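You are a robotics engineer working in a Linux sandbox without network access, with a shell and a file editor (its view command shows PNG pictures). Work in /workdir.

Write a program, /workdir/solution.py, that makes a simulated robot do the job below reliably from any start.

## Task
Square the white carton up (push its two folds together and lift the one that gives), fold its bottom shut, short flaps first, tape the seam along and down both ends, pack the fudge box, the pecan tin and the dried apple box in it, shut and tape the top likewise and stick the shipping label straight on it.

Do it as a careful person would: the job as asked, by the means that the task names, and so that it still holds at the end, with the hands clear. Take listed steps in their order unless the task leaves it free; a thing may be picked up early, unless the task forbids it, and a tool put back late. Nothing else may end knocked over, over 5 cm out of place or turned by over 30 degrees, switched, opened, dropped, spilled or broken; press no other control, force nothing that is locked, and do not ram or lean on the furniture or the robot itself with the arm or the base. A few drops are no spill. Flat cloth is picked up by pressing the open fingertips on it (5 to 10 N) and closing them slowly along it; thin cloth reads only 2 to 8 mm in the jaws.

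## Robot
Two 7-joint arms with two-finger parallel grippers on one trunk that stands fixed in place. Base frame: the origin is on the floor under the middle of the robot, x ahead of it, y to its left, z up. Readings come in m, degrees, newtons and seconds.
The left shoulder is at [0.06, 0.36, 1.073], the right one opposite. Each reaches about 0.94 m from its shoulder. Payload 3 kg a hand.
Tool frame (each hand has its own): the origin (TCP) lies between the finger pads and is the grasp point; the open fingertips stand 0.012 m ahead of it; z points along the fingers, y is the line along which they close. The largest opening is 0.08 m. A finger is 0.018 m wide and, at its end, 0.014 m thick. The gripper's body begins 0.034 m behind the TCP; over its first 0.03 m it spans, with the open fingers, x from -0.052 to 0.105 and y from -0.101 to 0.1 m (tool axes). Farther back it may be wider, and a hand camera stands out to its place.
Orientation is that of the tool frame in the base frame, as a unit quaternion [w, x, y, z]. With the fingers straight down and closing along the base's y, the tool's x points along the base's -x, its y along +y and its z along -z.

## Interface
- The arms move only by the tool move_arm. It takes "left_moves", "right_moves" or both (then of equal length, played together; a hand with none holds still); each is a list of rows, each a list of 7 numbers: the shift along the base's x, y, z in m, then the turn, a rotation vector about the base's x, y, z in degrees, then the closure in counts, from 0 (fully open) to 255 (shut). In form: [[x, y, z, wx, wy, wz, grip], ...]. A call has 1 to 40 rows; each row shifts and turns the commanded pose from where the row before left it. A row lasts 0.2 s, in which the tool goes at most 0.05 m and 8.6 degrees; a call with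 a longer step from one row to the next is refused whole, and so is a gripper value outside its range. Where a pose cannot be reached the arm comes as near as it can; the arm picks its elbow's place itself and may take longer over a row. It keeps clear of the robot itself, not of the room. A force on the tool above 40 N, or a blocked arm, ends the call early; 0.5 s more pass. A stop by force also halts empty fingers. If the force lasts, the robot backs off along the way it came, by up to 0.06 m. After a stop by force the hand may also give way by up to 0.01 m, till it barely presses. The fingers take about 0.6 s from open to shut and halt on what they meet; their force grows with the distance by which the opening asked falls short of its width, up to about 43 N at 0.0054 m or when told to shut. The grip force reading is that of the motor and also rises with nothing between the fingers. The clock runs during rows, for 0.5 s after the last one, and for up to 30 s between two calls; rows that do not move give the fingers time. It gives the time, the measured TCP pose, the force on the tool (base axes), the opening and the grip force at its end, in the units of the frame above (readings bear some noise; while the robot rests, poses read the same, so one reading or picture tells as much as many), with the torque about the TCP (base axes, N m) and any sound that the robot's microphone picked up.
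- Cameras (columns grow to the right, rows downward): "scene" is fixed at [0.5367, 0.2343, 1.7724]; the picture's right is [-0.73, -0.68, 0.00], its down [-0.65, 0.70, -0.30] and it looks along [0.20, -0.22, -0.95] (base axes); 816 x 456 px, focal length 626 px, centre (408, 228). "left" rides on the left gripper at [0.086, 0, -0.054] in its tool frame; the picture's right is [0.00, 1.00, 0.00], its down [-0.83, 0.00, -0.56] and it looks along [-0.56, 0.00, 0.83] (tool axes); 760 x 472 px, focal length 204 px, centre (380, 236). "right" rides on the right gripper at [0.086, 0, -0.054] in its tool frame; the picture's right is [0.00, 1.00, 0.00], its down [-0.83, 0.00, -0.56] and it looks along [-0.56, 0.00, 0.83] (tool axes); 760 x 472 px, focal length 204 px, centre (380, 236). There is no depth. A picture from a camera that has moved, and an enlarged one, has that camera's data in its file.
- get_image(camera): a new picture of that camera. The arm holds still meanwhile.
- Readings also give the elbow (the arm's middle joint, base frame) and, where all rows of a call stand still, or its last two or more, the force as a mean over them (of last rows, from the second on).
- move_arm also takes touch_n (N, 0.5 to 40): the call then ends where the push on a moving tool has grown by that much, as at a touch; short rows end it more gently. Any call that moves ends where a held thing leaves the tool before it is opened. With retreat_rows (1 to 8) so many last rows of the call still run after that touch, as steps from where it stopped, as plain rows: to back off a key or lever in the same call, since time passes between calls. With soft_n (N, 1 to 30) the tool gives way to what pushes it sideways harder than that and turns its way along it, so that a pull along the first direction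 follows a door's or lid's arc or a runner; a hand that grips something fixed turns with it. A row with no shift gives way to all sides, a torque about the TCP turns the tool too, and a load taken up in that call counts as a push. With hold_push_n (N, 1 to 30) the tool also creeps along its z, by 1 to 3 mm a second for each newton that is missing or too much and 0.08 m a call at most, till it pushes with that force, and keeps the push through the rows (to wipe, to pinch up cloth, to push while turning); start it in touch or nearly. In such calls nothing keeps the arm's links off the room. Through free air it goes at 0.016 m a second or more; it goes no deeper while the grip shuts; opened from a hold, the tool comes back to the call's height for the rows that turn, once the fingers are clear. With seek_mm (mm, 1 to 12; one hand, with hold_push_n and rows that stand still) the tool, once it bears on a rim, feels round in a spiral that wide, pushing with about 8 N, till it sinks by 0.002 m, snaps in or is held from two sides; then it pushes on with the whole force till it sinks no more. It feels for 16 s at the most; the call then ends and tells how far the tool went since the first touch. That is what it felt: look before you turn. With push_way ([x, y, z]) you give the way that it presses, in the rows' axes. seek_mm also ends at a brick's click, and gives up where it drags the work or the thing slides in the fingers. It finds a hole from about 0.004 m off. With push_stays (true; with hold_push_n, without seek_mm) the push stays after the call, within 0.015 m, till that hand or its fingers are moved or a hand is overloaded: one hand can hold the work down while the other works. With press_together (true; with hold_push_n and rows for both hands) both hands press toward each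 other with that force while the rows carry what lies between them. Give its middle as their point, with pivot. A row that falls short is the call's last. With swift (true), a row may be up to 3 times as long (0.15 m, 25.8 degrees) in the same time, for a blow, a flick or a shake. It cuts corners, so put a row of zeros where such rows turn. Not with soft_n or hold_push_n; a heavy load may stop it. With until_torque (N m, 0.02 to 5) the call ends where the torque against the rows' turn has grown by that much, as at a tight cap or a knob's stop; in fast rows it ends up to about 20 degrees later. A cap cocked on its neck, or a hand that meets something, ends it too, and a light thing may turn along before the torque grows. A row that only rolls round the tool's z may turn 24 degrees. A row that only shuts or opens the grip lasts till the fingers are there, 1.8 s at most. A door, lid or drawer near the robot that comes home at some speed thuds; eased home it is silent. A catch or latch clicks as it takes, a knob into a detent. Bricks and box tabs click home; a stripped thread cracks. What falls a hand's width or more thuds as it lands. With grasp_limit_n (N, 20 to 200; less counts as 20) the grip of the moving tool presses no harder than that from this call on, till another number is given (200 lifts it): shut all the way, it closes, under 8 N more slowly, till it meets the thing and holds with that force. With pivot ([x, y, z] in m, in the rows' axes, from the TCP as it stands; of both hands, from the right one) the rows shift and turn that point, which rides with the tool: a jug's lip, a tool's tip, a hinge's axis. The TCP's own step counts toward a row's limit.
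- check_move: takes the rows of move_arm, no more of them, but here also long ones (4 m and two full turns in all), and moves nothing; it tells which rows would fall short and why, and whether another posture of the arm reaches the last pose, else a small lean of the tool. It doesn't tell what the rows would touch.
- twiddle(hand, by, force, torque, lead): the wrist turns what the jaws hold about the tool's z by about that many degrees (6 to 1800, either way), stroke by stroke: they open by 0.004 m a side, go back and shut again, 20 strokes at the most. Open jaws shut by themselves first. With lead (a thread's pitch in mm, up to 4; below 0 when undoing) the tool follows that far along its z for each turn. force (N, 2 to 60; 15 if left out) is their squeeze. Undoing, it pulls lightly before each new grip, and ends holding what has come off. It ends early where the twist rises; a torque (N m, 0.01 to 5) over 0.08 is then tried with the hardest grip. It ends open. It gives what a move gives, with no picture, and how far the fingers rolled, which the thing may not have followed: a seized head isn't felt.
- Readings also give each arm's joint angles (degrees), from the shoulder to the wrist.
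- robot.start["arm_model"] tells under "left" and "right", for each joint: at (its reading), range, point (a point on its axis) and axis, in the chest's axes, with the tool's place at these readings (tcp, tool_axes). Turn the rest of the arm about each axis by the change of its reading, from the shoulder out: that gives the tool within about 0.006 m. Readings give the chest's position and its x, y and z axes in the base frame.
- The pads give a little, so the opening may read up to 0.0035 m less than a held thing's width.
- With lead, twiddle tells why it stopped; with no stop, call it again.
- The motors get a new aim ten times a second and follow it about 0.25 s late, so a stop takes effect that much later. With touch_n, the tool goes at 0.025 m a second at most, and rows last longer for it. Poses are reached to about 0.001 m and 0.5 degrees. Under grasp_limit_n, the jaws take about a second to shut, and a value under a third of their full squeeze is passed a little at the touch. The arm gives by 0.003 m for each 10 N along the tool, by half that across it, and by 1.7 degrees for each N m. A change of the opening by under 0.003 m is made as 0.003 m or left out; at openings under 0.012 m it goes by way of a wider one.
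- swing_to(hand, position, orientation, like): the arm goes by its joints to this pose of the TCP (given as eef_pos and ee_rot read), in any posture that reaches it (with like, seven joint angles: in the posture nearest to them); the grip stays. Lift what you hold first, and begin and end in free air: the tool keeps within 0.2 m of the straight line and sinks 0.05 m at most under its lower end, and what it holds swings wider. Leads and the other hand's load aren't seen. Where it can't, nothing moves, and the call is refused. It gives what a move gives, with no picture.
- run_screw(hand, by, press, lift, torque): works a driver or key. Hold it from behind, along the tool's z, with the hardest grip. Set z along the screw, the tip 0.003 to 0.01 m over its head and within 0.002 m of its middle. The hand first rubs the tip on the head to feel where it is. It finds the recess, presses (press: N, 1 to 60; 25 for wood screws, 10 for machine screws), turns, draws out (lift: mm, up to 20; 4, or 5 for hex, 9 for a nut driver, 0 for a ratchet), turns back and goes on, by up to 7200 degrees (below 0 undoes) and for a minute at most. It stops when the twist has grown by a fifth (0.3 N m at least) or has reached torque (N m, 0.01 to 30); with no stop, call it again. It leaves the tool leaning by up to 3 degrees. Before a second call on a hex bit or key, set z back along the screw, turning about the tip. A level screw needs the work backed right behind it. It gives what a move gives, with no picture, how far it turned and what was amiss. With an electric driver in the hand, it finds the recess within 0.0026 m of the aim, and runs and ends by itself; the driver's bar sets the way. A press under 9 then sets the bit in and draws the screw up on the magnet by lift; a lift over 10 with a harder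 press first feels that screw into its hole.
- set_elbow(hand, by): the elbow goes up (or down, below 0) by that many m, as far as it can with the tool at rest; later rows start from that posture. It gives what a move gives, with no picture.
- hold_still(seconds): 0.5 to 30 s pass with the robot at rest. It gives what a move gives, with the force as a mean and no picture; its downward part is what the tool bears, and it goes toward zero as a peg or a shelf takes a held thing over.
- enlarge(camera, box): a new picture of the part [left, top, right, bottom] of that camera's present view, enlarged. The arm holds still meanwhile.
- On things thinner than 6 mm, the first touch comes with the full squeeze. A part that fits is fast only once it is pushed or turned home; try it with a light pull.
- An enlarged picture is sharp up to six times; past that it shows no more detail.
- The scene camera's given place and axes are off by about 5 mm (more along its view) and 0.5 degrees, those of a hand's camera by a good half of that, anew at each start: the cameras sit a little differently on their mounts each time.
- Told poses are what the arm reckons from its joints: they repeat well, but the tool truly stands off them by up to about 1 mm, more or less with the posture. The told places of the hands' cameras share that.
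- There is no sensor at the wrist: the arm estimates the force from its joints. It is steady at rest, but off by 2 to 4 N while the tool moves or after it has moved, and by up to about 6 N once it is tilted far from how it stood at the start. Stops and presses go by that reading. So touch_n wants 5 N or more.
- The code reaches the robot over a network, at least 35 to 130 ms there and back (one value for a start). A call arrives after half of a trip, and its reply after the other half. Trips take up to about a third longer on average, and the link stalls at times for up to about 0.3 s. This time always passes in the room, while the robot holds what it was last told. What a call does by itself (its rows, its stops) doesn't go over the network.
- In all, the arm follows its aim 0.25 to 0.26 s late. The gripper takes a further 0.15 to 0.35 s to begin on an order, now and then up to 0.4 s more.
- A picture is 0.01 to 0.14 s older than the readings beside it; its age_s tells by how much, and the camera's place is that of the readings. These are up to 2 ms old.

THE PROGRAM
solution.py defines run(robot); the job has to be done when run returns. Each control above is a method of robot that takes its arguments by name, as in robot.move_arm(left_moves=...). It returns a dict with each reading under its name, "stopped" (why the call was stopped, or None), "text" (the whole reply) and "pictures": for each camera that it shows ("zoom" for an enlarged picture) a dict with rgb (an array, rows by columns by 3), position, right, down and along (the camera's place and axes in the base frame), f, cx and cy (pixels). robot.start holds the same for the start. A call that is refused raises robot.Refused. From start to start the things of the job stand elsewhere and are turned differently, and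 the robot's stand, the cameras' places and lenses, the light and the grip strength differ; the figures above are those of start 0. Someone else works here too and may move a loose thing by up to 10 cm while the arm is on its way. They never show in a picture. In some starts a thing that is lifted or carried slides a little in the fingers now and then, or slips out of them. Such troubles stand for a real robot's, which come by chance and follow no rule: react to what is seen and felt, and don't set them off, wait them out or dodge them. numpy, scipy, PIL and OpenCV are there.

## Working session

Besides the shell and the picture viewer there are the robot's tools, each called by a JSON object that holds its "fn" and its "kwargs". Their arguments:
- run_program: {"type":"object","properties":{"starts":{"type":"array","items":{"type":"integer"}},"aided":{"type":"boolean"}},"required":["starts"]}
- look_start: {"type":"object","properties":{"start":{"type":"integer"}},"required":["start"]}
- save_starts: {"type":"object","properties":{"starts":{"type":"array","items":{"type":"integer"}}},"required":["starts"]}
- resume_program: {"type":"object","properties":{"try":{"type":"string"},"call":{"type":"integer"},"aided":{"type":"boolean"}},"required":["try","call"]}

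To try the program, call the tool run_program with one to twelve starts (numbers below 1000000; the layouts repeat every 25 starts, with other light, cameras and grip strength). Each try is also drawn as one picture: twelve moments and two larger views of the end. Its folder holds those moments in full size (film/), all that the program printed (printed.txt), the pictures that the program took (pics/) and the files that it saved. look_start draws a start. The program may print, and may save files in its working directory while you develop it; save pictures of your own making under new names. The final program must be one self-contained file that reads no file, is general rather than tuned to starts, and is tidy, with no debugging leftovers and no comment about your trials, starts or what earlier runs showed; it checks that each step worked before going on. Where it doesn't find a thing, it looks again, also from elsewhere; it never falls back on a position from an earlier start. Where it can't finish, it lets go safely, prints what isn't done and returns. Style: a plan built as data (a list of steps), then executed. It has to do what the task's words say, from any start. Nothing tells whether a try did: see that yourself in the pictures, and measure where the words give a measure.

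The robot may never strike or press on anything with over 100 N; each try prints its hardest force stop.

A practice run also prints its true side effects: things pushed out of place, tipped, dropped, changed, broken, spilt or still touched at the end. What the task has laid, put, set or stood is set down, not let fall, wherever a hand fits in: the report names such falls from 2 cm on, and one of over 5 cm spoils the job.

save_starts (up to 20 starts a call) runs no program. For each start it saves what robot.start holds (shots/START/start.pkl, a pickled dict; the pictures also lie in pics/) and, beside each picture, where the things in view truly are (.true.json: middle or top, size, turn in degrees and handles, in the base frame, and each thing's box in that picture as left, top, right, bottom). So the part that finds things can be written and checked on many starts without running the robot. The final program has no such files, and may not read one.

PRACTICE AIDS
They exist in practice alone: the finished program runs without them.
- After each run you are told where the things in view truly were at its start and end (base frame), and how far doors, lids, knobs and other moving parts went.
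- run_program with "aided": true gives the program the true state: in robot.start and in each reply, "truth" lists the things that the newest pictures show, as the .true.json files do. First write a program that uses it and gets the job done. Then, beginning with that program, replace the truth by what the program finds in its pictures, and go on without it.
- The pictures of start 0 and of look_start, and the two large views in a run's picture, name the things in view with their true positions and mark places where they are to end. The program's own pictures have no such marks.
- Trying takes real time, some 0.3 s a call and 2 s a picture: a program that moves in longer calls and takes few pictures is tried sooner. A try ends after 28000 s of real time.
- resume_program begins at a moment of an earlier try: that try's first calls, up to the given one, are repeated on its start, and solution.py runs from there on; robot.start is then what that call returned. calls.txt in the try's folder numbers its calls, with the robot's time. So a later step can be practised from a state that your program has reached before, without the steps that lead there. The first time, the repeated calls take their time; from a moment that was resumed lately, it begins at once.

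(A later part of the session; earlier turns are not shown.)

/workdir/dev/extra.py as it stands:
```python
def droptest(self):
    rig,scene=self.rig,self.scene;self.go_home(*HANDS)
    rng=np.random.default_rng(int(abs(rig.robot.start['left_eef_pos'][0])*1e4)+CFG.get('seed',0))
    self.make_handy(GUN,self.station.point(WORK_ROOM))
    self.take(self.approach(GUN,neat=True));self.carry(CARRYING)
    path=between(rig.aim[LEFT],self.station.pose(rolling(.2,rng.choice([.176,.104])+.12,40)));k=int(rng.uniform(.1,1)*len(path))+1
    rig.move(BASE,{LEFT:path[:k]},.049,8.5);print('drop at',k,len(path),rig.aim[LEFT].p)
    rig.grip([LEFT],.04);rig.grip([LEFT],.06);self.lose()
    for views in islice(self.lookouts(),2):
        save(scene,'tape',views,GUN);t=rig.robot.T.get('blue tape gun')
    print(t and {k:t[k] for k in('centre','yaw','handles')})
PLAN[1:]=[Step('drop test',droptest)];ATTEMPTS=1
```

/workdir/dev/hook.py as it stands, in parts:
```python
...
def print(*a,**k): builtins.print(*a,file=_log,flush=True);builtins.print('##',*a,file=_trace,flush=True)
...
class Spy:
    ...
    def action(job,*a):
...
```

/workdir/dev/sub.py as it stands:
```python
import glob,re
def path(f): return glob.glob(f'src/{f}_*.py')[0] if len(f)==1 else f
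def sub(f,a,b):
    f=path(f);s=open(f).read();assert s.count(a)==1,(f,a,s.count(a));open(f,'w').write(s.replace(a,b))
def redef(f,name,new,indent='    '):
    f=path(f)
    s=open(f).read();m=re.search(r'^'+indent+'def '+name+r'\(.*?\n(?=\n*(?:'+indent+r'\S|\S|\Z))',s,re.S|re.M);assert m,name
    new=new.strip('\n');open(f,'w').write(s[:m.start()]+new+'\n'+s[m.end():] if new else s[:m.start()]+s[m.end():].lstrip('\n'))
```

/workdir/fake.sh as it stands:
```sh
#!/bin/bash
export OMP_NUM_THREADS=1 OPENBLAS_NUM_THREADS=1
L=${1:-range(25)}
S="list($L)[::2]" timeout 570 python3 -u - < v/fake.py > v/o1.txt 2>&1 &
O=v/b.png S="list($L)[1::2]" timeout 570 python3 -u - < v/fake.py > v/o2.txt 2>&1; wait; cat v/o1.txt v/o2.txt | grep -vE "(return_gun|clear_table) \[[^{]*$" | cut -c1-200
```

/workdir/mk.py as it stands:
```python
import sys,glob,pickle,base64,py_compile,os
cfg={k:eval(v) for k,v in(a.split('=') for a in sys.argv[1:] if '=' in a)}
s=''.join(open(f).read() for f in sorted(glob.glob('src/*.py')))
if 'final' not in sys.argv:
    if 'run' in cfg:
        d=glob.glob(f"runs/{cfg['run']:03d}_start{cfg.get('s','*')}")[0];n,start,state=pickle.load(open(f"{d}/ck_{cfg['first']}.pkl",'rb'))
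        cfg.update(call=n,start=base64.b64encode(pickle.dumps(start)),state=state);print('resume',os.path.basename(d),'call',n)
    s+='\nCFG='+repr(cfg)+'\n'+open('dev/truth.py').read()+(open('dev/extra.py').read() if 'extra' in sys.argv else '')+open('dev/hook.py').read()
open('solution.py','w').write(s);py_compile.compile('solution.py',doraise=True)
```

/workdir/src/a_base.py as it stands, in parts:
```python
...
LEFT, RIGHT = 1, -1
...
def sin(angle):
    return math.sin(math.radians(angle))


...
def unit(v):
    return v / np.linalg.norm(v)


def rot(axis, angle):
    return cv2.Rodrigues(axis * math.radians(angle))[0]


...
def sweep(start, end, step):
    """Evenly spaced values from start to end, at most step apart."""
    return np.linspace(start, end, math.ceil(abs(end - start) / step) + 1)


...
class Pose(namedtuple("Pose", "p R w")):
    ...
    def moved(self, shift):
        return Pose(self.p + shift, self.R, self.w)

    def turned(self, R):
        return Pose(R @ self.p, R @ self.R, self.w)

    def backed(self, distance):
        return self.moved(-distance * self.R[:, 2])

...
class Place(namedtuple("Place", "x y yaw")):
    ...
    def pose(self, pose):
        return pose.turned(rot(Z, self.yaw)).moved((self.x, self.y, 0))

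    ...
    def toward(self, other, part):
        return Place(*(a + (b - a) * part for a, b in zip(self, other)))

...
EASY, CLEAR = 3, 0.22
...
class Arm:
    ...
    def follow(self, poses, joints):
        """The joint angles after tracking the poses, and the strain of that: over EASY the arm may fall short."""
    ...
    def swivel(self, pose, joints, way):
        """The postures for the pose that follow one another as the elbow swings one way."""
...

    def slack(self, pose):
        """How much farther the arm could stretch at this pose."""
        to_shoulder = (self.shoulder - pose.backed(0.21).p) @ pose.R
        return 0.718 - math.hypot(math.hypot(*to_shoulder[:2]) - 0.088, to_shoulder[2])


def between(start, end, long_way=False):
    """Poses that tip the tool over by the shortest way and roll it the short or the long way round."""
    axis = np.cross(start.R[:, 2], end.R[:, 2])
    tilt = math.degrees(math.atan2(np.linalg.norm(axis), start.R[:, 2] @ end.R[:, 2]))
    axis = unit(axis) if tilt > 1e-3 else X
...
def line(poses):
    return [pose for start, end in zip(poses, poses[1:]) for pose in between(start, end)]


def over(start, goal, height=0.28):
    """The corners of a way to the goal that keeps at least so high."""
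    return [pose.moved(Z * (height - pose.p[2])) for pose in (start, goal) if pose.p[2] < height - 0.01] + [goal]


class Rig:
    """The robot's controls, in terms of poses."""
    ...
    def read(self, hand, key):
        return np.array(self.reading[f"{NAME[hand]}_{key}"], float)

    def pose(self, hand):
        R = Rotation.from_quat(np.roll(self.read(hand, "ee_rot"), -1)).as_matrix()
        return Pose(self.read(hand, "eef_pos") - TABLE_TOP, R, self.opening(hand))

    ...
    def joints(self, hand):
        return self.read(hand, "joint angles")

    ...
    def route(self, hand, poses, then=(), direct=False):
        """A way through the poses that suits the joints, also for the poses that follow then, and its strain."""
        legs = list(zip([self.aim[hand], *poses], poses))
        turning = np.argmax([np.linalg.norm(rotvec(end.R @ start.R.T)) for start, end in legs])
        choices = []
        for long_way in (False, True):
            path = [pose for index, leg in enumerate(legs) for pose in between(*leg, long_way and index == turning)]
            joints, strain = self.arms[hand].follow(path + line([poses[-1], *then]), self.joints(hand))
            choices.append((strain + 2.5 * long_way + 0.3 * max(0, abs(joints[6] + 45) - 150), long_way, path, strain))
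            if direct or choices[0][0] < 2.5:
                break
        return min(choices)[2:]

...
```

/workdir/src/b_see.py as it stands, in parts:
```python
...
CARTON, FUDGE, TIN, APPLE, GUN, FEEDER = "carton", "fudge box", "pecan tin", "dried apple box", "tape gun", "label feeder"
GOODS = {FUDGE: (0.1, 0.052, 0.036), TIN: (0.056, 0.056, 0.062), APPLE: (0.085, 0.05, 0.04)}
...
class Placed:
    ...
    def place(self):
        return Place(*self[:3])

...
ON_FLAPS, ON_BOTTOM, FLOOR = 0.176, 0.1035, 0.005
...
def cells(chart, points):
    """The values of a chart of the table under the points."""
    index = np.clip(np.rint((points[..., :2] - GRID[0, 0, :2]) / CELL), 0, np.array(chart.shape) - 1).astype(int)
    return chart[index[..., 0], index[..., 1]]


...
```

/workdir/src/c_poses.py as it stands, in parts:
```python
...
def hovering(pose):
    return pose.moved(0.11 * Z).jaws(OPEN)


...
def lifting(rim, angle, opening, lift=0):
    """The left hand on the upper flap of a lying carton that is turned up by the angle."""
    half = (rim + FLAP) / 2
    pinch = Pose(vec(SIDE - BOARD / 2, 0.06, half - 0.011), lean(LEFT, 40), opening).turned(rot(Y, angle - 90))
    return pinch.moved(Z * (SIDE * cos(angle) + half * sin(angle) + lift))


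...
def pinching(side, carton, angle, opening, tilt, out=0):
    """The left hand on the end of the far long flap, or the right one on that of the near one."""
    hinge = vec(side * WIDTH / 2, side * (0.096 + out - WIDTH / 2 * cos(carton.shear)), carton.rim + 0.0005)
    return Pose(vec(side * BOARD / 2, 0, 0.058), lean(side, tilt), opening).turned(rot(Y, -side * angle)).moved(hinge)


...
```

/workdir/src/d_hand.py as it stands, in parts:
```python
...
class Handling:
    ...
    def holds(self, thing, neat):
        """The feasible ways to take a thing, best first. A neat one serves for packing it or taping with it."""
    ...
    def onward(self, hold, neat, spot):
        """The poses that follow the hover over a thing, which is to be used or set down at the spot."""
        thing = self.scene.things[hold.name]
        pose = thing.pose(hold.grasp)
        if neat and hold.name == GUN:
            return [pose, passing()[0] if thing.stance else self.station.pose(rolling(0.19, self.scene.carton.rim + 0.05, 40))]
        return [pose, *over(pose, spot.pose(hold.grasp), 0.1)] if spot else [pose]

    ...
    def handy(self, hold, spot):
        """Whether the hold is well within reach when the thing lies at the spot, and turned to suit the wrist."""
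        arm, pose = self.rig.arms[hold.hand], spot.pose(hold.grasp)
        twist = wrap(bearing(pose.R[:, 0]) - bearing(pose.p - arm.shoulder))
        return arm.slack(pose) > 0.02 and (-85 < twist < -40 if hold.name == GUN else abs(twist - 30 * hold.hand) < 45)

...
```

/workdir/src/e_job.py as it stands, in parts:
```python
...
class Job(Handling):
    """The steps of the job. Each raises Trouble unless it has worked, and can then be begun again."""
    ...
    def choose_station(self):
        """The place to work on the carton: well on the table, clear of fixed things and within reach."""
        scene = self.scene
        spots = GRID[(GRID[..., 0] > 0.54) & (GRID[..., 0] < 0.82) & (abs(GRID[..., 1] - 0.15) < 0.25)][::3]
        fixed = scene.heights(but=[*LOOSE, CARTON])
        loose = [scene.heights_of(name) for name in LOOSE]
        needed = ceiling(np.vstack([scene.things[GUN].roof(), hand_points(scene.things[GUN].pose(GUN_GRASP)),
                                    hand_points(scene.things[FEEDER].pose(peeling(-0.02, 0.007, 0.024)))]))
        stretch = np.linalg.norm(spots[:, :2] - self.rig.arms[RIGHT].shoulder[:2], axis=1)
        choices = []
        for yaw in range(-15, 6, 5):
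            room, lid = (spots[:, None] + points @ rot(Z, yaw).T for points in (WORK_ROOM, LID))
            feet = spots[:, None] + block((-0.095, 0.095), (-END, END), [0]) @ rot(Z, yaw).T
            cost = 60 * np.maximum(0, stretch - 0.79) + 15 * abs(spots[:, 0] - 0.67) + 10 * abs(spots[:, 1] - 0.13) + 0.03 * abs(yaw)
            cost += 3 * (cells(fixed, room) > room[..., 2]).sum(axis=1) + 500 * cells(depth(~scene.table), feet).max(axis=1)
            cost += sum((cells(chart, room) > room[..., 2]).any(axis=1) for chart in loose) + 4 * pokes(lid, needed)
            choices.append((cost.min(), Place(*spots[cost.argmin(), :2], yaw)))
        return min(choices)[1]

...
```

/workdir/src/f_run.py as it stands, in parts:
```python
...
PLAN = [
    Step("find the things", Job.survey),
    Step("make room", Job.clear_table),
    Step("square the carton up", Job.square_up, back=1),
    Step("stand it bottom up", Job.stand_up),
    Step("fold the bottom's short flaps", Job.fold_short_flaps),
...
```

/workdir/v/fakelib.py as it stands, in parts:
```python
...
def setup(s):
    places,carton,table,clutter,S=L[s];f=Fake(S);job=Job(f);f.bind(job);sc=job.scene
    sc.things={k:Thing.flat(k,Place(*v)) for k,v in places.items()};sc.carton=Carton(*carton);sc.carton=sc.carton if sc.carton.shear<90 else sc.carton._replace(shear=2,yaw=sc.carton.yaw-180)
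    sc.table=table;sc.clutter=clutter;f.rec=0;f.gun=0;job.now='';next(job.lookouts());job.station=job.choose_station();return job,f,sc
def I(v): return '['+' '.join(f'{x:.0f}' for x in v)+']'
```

```bash
cd /workdir && cat >> v/fakelib.py <<'E'
def upto(job,a,b):
    f=job.rig.robot
    for i,st in list(enumerate(PLAN))[a:b]:
        f.notes={};n=job.now=st.action.__name__;job.tp={1:False,-1:False};f.gun=n=='tape_half';st.action(job,*st.arguments)
E
cat > v/t2.py <<'E'
exec(open('v/fakelib.py').read())
job,f,sc=setup(20);rig=job.rig
_t=Job.transfer
def tr(s,name,*a,**k):
    was=sc.things[name];_t(s,name,*a,**k);print('transfer',name,np.array(was[:3]),np.array(sc.things[name][:3]),[ (h.hand,job.handy(h,sc.things[name].place)) for h in job.holds(sc.things[name],True)][:4])
Job.transfer=tr
upto(job,1,13)
for name in GOODS:
  for h in list(job.holds(sc.things[name],True))[:5]:
    then=job.onward(h,True,None);P,st=rig.route(h.hand,over(rig.aim[h.hand],hovering(then[0])),then);print(name,h.hand,st,I(rig.joints(h.hand)),I(rig.arms[h.hand].follow(P,rig.joints(h.hand))[0]),rig.arms[h.hand].slack(then[0]))
try: upto(job,13,16)
except Trouble as e: traceback.print_exc()
E
python3 - < v/t2.py 2>&1 | cut -c1-200
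```

```text
Traceback (most recent call last):
  File "<stdin>", line 11, in <module>
  File "<string>", line 78, in upto
  File "sol", line 1885, in pack
  File "sol", line 1324, in approach
Trouble: the fudge box can't be reached
transfer pecan tin [  0.804  -0.048 113.   ] [  0.62  -0.21 113.  ] [(1, True), (1, True), (1, True), (1, True)]
transfer fudge box [  0.625   0.081 106.   ] [ 0.62 -0.01 16.  ] [(1, True), (1, False)]
fudge box 1 311.41849548320346 [-40 80 63 17 0 123 76] [32 87 81 8 -89 99 -124] 0.151990626702319
fudge box 1 214.90838740959984 [-40 80 63 17 0 123 76] [26 88 100 8 -90 110 51] 0.09937032665560741
pecan tin 1 284.25674811604824 [-40 80 63 17 0 123 76] [42 87 86 8 -91 85 -152] 0.03993792439373545
pecan tin 1 284.72758240298754 [-40 80 63 17 0 123 76] [43 87 83 8 -91 86 -136] 0.03463139998460807
pecan tin 1 280.504838394358 [-40 80 63 17 0 123 76] [41 87 88 8 -90 84 -168] 0.04274684080631763
pecan tin 1 282.26044515884547 [-40 80 63 17 0 123 76] [43 86 82 8 -92 88 -121] 0.027106107489811904
pecan tin 1 274.2891334153417 [-40 80 63 17 0 123 76] [40 88 92 8 -90 84 -184] 0.04292338433617371
dried apple box 1 237.90507554663284 [-40 80 63 17 0 123 76] [34 89 85 8 -90 84 -150] 0.048431308025318254
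transfer fudge box [ 0.62 -0.01 16.  ] [ 0.62 -0.01 16.  ] [(1, True), (1, False)]
transfer fudge box [ 0.62 -0.01 16.  ] [ 0.62 -0.01 16.  ] [(1, True), (1, False)]
transfer fudge box [ 0.62 -0.01 16.  ] [ 0.62 -0.01 16.  ] [(1, True), (1, False)]
```

```bash
cd /workdir && cat > v/t2.py <<'E'
exec(open('v/fakelib.py').read())
job,f,sc=setup(18);rig=job.rig
upto(job,1,3);print(np.array(sc.carton[:8]),I(rig.joints(1)))
c=sc.carton;place=c.place;rim=c.rim;arm=rig.arms[1]
ready = place.pose(lifting(rim, 0, 0.05))
path = [place.toward(job.station, angle / 90).pose(lifting(rim, angle, 0, 0.004 + 0.004 * sin(2 * angle))) for angle in sweep(0, 90, 5)]
P=line([rig.aim[1],*over(rig.aim[1],ready.backed(.05),.24),*path])
for way in(1,-1):
  for q in [rig.joints(1)]+arm.swivel(rig.aim[1],rig.joints(1),way)[1::2]:
    print(I(q),round(arm.follow(P,q)[1],1),*[I(arm.follow(P[:k],q)[0]) for k in (len(P)-19,len(P)-10,len(P))])
print(ready.backed(.05).p)
for s in(23,10):
  job,f,sc=setup(s);rig=job.rig
  upto(job,1,6);_m=Rig.move
  def mv(s_,pl,paths,*a,**k):
    _m(s_,pl,paths,*a,**k)
    if 1 in paths: print('  ',I(s_.aim[1].p*1000),I(s_.joints(1)))
  Rig.move=mv;print(s,sc.things[GUN][:3]);upto(job,6,7);Rig.move=_m
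E
python3 - < v/t2.py 2>&1 | cut -c1-200
```

```text
[ 0.667  0.279  8.    85.     0.     0.    50.     0.   ] [-63 39 51 96 35 76 65]
[-63 39 51 96 35 76 65] 0.7 [-84 37 61 154 120 59 -101] [-83 43 96 133 100 -3 -30] [-36 35 45 100 21 50 83]
[-74 51 67 97 19 70 74] 25.6 [-99 97 50 156 -54 -31 17] [-85 51 93 147 25 -13 37] [-41 38 50 100 16 49 87]
[-79 66 79 98 1 67 86] 25.6 [-99 97 50 156 -54 -31 17] [-85 51 93 147 25 -13 37] [-41 38 50 100 16 49 87]
[-81 82 89 97 -18 70 98] 25.6 [-99 97 50 156 -54 -31 17] [-85 51 93 147 25 -13 37] [-41 38 50 100 16 49 87]
[-79 97 99 96 -35 76 108] 25.6 [-99 97 50 156 -54 -31 17] [-85 51 93 147 25 -13 37] [-41 38 50 100 16 49 87]
[-79 97 99 96 -35 76 108] 25.6 [-99 97 50 156 -54 -31 17] [-85 51 93 147 25 -13 37] [-41 38 50 100 16 49 87]
[-79 97 99 96 -35 76 108] 25.6 [-99 97 50 156 -54 -31 17] [-85 51 93 147 25 -13 37] [-41 38 50 100 16 49 87]
[-63 39 51 96 35 76 65] 0.7 [-84 37 61 154 120 59 -101] [-83 43 96 133 100 -3 -30] [-36 35 45 100 21 50 83]
[-49 32 31 95 47 82 59] 1.2 [-61 22 42 156 126 74 -92] [-55 -3 58 138 106 36 -11] [-33 33 40 100 25 51 81]
[-32 29 10 94 56 88 55] 1.2 [-34 16 17 157 130 82 -87] [-25 -2 27 138 106 35 -11] [-17 29 22 99 37 55 74]
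[-14 29 -12 93 64 95 52] 1.1 [-9 16 -6 157 133 86 -84] [-0 -2 3 138 106 34 -11] [1 27 -0 98 47 61 69]
[3 33 -34 93 72 102 49] 1.1 [15 18 -29 158 137 91 -80] [25 -2 -23 138 105 33 -12] [20 30 -24 97 58 67 65]
[16 41 -54 92 83 112 47] 1.0 [46 28 -54 160 146 100 -70] [65 -3 -62 137 105 31 -12] [42 40 -53 96 74 79 60]
[25 54 -72 92 97 124 47] 1.7 [59 39 -62 161 156 106 -60] [95 24 -97 140 113 54 -4] [47 45 -62 95 80 85 59]
[0.503 0.349 0.155]
23 (np.float64(0.9400000000000006), np.float64(0.41000000000000125), -38.0)
   [849 448 145] [-15 49 8 80 29 35 110]
   [849 448 35] [-15 61 10 74 30 28 105]
   [849 448 35] [-15 61 10 74 30 28 105]
   [849 448 55] [-15 59 10 75 30 29 106]
   [653 395 406] [-115 17 118 125 122 5 -96]
   [671 192 388] [-90 -9 107 114 162 4 -111]
   [671 192 373] [-92 -10 108 116 162 6 -110]
   [658 341 347] [-93 22 97 126 151 12 -123]
   [652 404 293] [-93 43 88 129 137 17 -119]
   [653 395 293] [-92 41 87 129 139 18 -120]
   [653 393 249] [-87 43 80 130 139 23 -123]
   [662 294 330] [8 2 -1 122 162 8 -132]
   [658 336 330] [6 0 -2 125 151 11 -123]
   [653 399 335] [3 -2 -6 130 131 19 -100]
   [849 448 55] [0 60 -12 73 56 37 95]
   [849 448 37] [-0 62 -12 72 56 37 95]
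   [849 448 37] [-0 62 -12 72 56 37 95]
   [849 448 145] [3 50 -16 77 52 42 100]
   [713 353 300] [-13 28 -2 95 65 85 55]
10 (np.float64(0.9400000000000006), np.float64(0.41000000000000125), -43.0)
   [853 456 145] [-23 52 19 76 17 37 111]
   [853 456 35] [-22 65 19 71 17 31 107]
   [853 456 35] [-22 65 19 71 17 31 107]
   [853 456 55] [-23 62 19 72 17 32 108]
   [812 445 233] [-34 36 30 97 21 26 85]
   [648 400 406] [-26 -10 22 131 115 21 -76]
   [666 197 388] [-74 -29 89 122 134 16 -66]
   [666 197 373] [-76 -31 90 123 137 18 -68]
   [653 346 347] [-77 -20 74 135 133 37 -74]
   [647 409 293] [-86 7 75 136 130 41 -86]
   [648 400 293] [-85 7 76 136 132 41 -87]
   [648 398 249] [-77 19 67 135 134 38 -100]
   [657 299 330] [-30 1 37 124 162 9 -132]
   [653 341 330] [-32 -1 36 127 150 11 -121]
   [648 404 335] [-35 -4 31 132 129 21 -98]
   [853 456 55] [-16 61 9 71 30 35 101]
   [853 456 37] [-16 63 9 70 31 34 101]
   [853 456 37] [-16 63 9 70 31 34 101]
   [853 456 145] [-15 51 7 75 29 40 105]
   [708 358 300] [-39 30 29 97 52 76 60]
```

```bash
cd /workdir && python3 - <<'E'
exec(open('dev/sub.py').read())
redef('a','slack','''
    def slack(self, pose):
        """How much farther the arm could stretch at this pose."""
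        x, y, z = ((self.shoulder - pose.backed(0.21).p) @ pose.R).T
        return 0.718 - np.hypot(np.hypot(x, y) - 0.088, z)

    def drawn_in(self, pose):
        """The pose, moved level toward the shoulder if it would stretch the arm out."""
        return pose.moved(unit((self.shoulder - pose.backed(0.21).p) * (1, 1, 0)) * max(0, 0.012 - self.slack(pose)))
''')
sub('a','''            joints, strain = self.arms[hand].follow(path + line([poses[-1], *then]), self.joints(hand))
''','''            path[:-1] = [arm.drawn_in(pose) if pose.p[2] > CLEAR else pose for pose in path[:-1]]
            joints, strain = arm.follow(path + line([poses[-1], *then]), self.joints(hand))
''')
sub('a','''        legs = list(zip([self.aim[hand], *poses], poses))
''','''        arm, legs = self.arms[hand], list(zip([self.aim[hand], *poses], poses))
''')
sub('e','''        choices = []
        for yaw in range(-15, 6, 5):
''','''        farthest, choices = pinching(LEFT, scene.carton._replace(shear=90, rim=ON_BOTTOM), -35, 0, 72), []
        for yaw in range(-15, 6, 5):
''')
sub('e','''            cost += 3 * (cells(fixed''','''            cost += 500 * np.maximum(0, 0.015 - self.rig.arms[LEFT].slack(farthest.turned(rot(Z, yaw)).moved(spots)))
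            cost += 3 * (cells(fixed''')
E
./fake.sh '[20,5,13,11]'
```

```text
20 station [ 0.615  0.32  -5.   ] D 0.878
   t 828 17 swings 1l 2r 11r 20l
13 station [0.68 0.18 0.  ] D 0.822
   t 771 12 swings 1l 2l 18l 19l 20l
5 station [0.67  0.115 0.   ] D 0.773
   15 pack  {'jumpr': [38.943, '[-107 -9 103 133 28 40 110]', 'approach:8<pack:6']}
   t 780 11 swings 1l 1r 3l 6l 7r 15r 18l 20l
11 station [0.69 0.11 0.  ] D 0.786
   t 715 11 swings 1l 3l 7l 18l 20l
```

```bash
cd /workdir && python3 mk.py truth=0 tol=15 fmax=32
```

```text
(no output)
```

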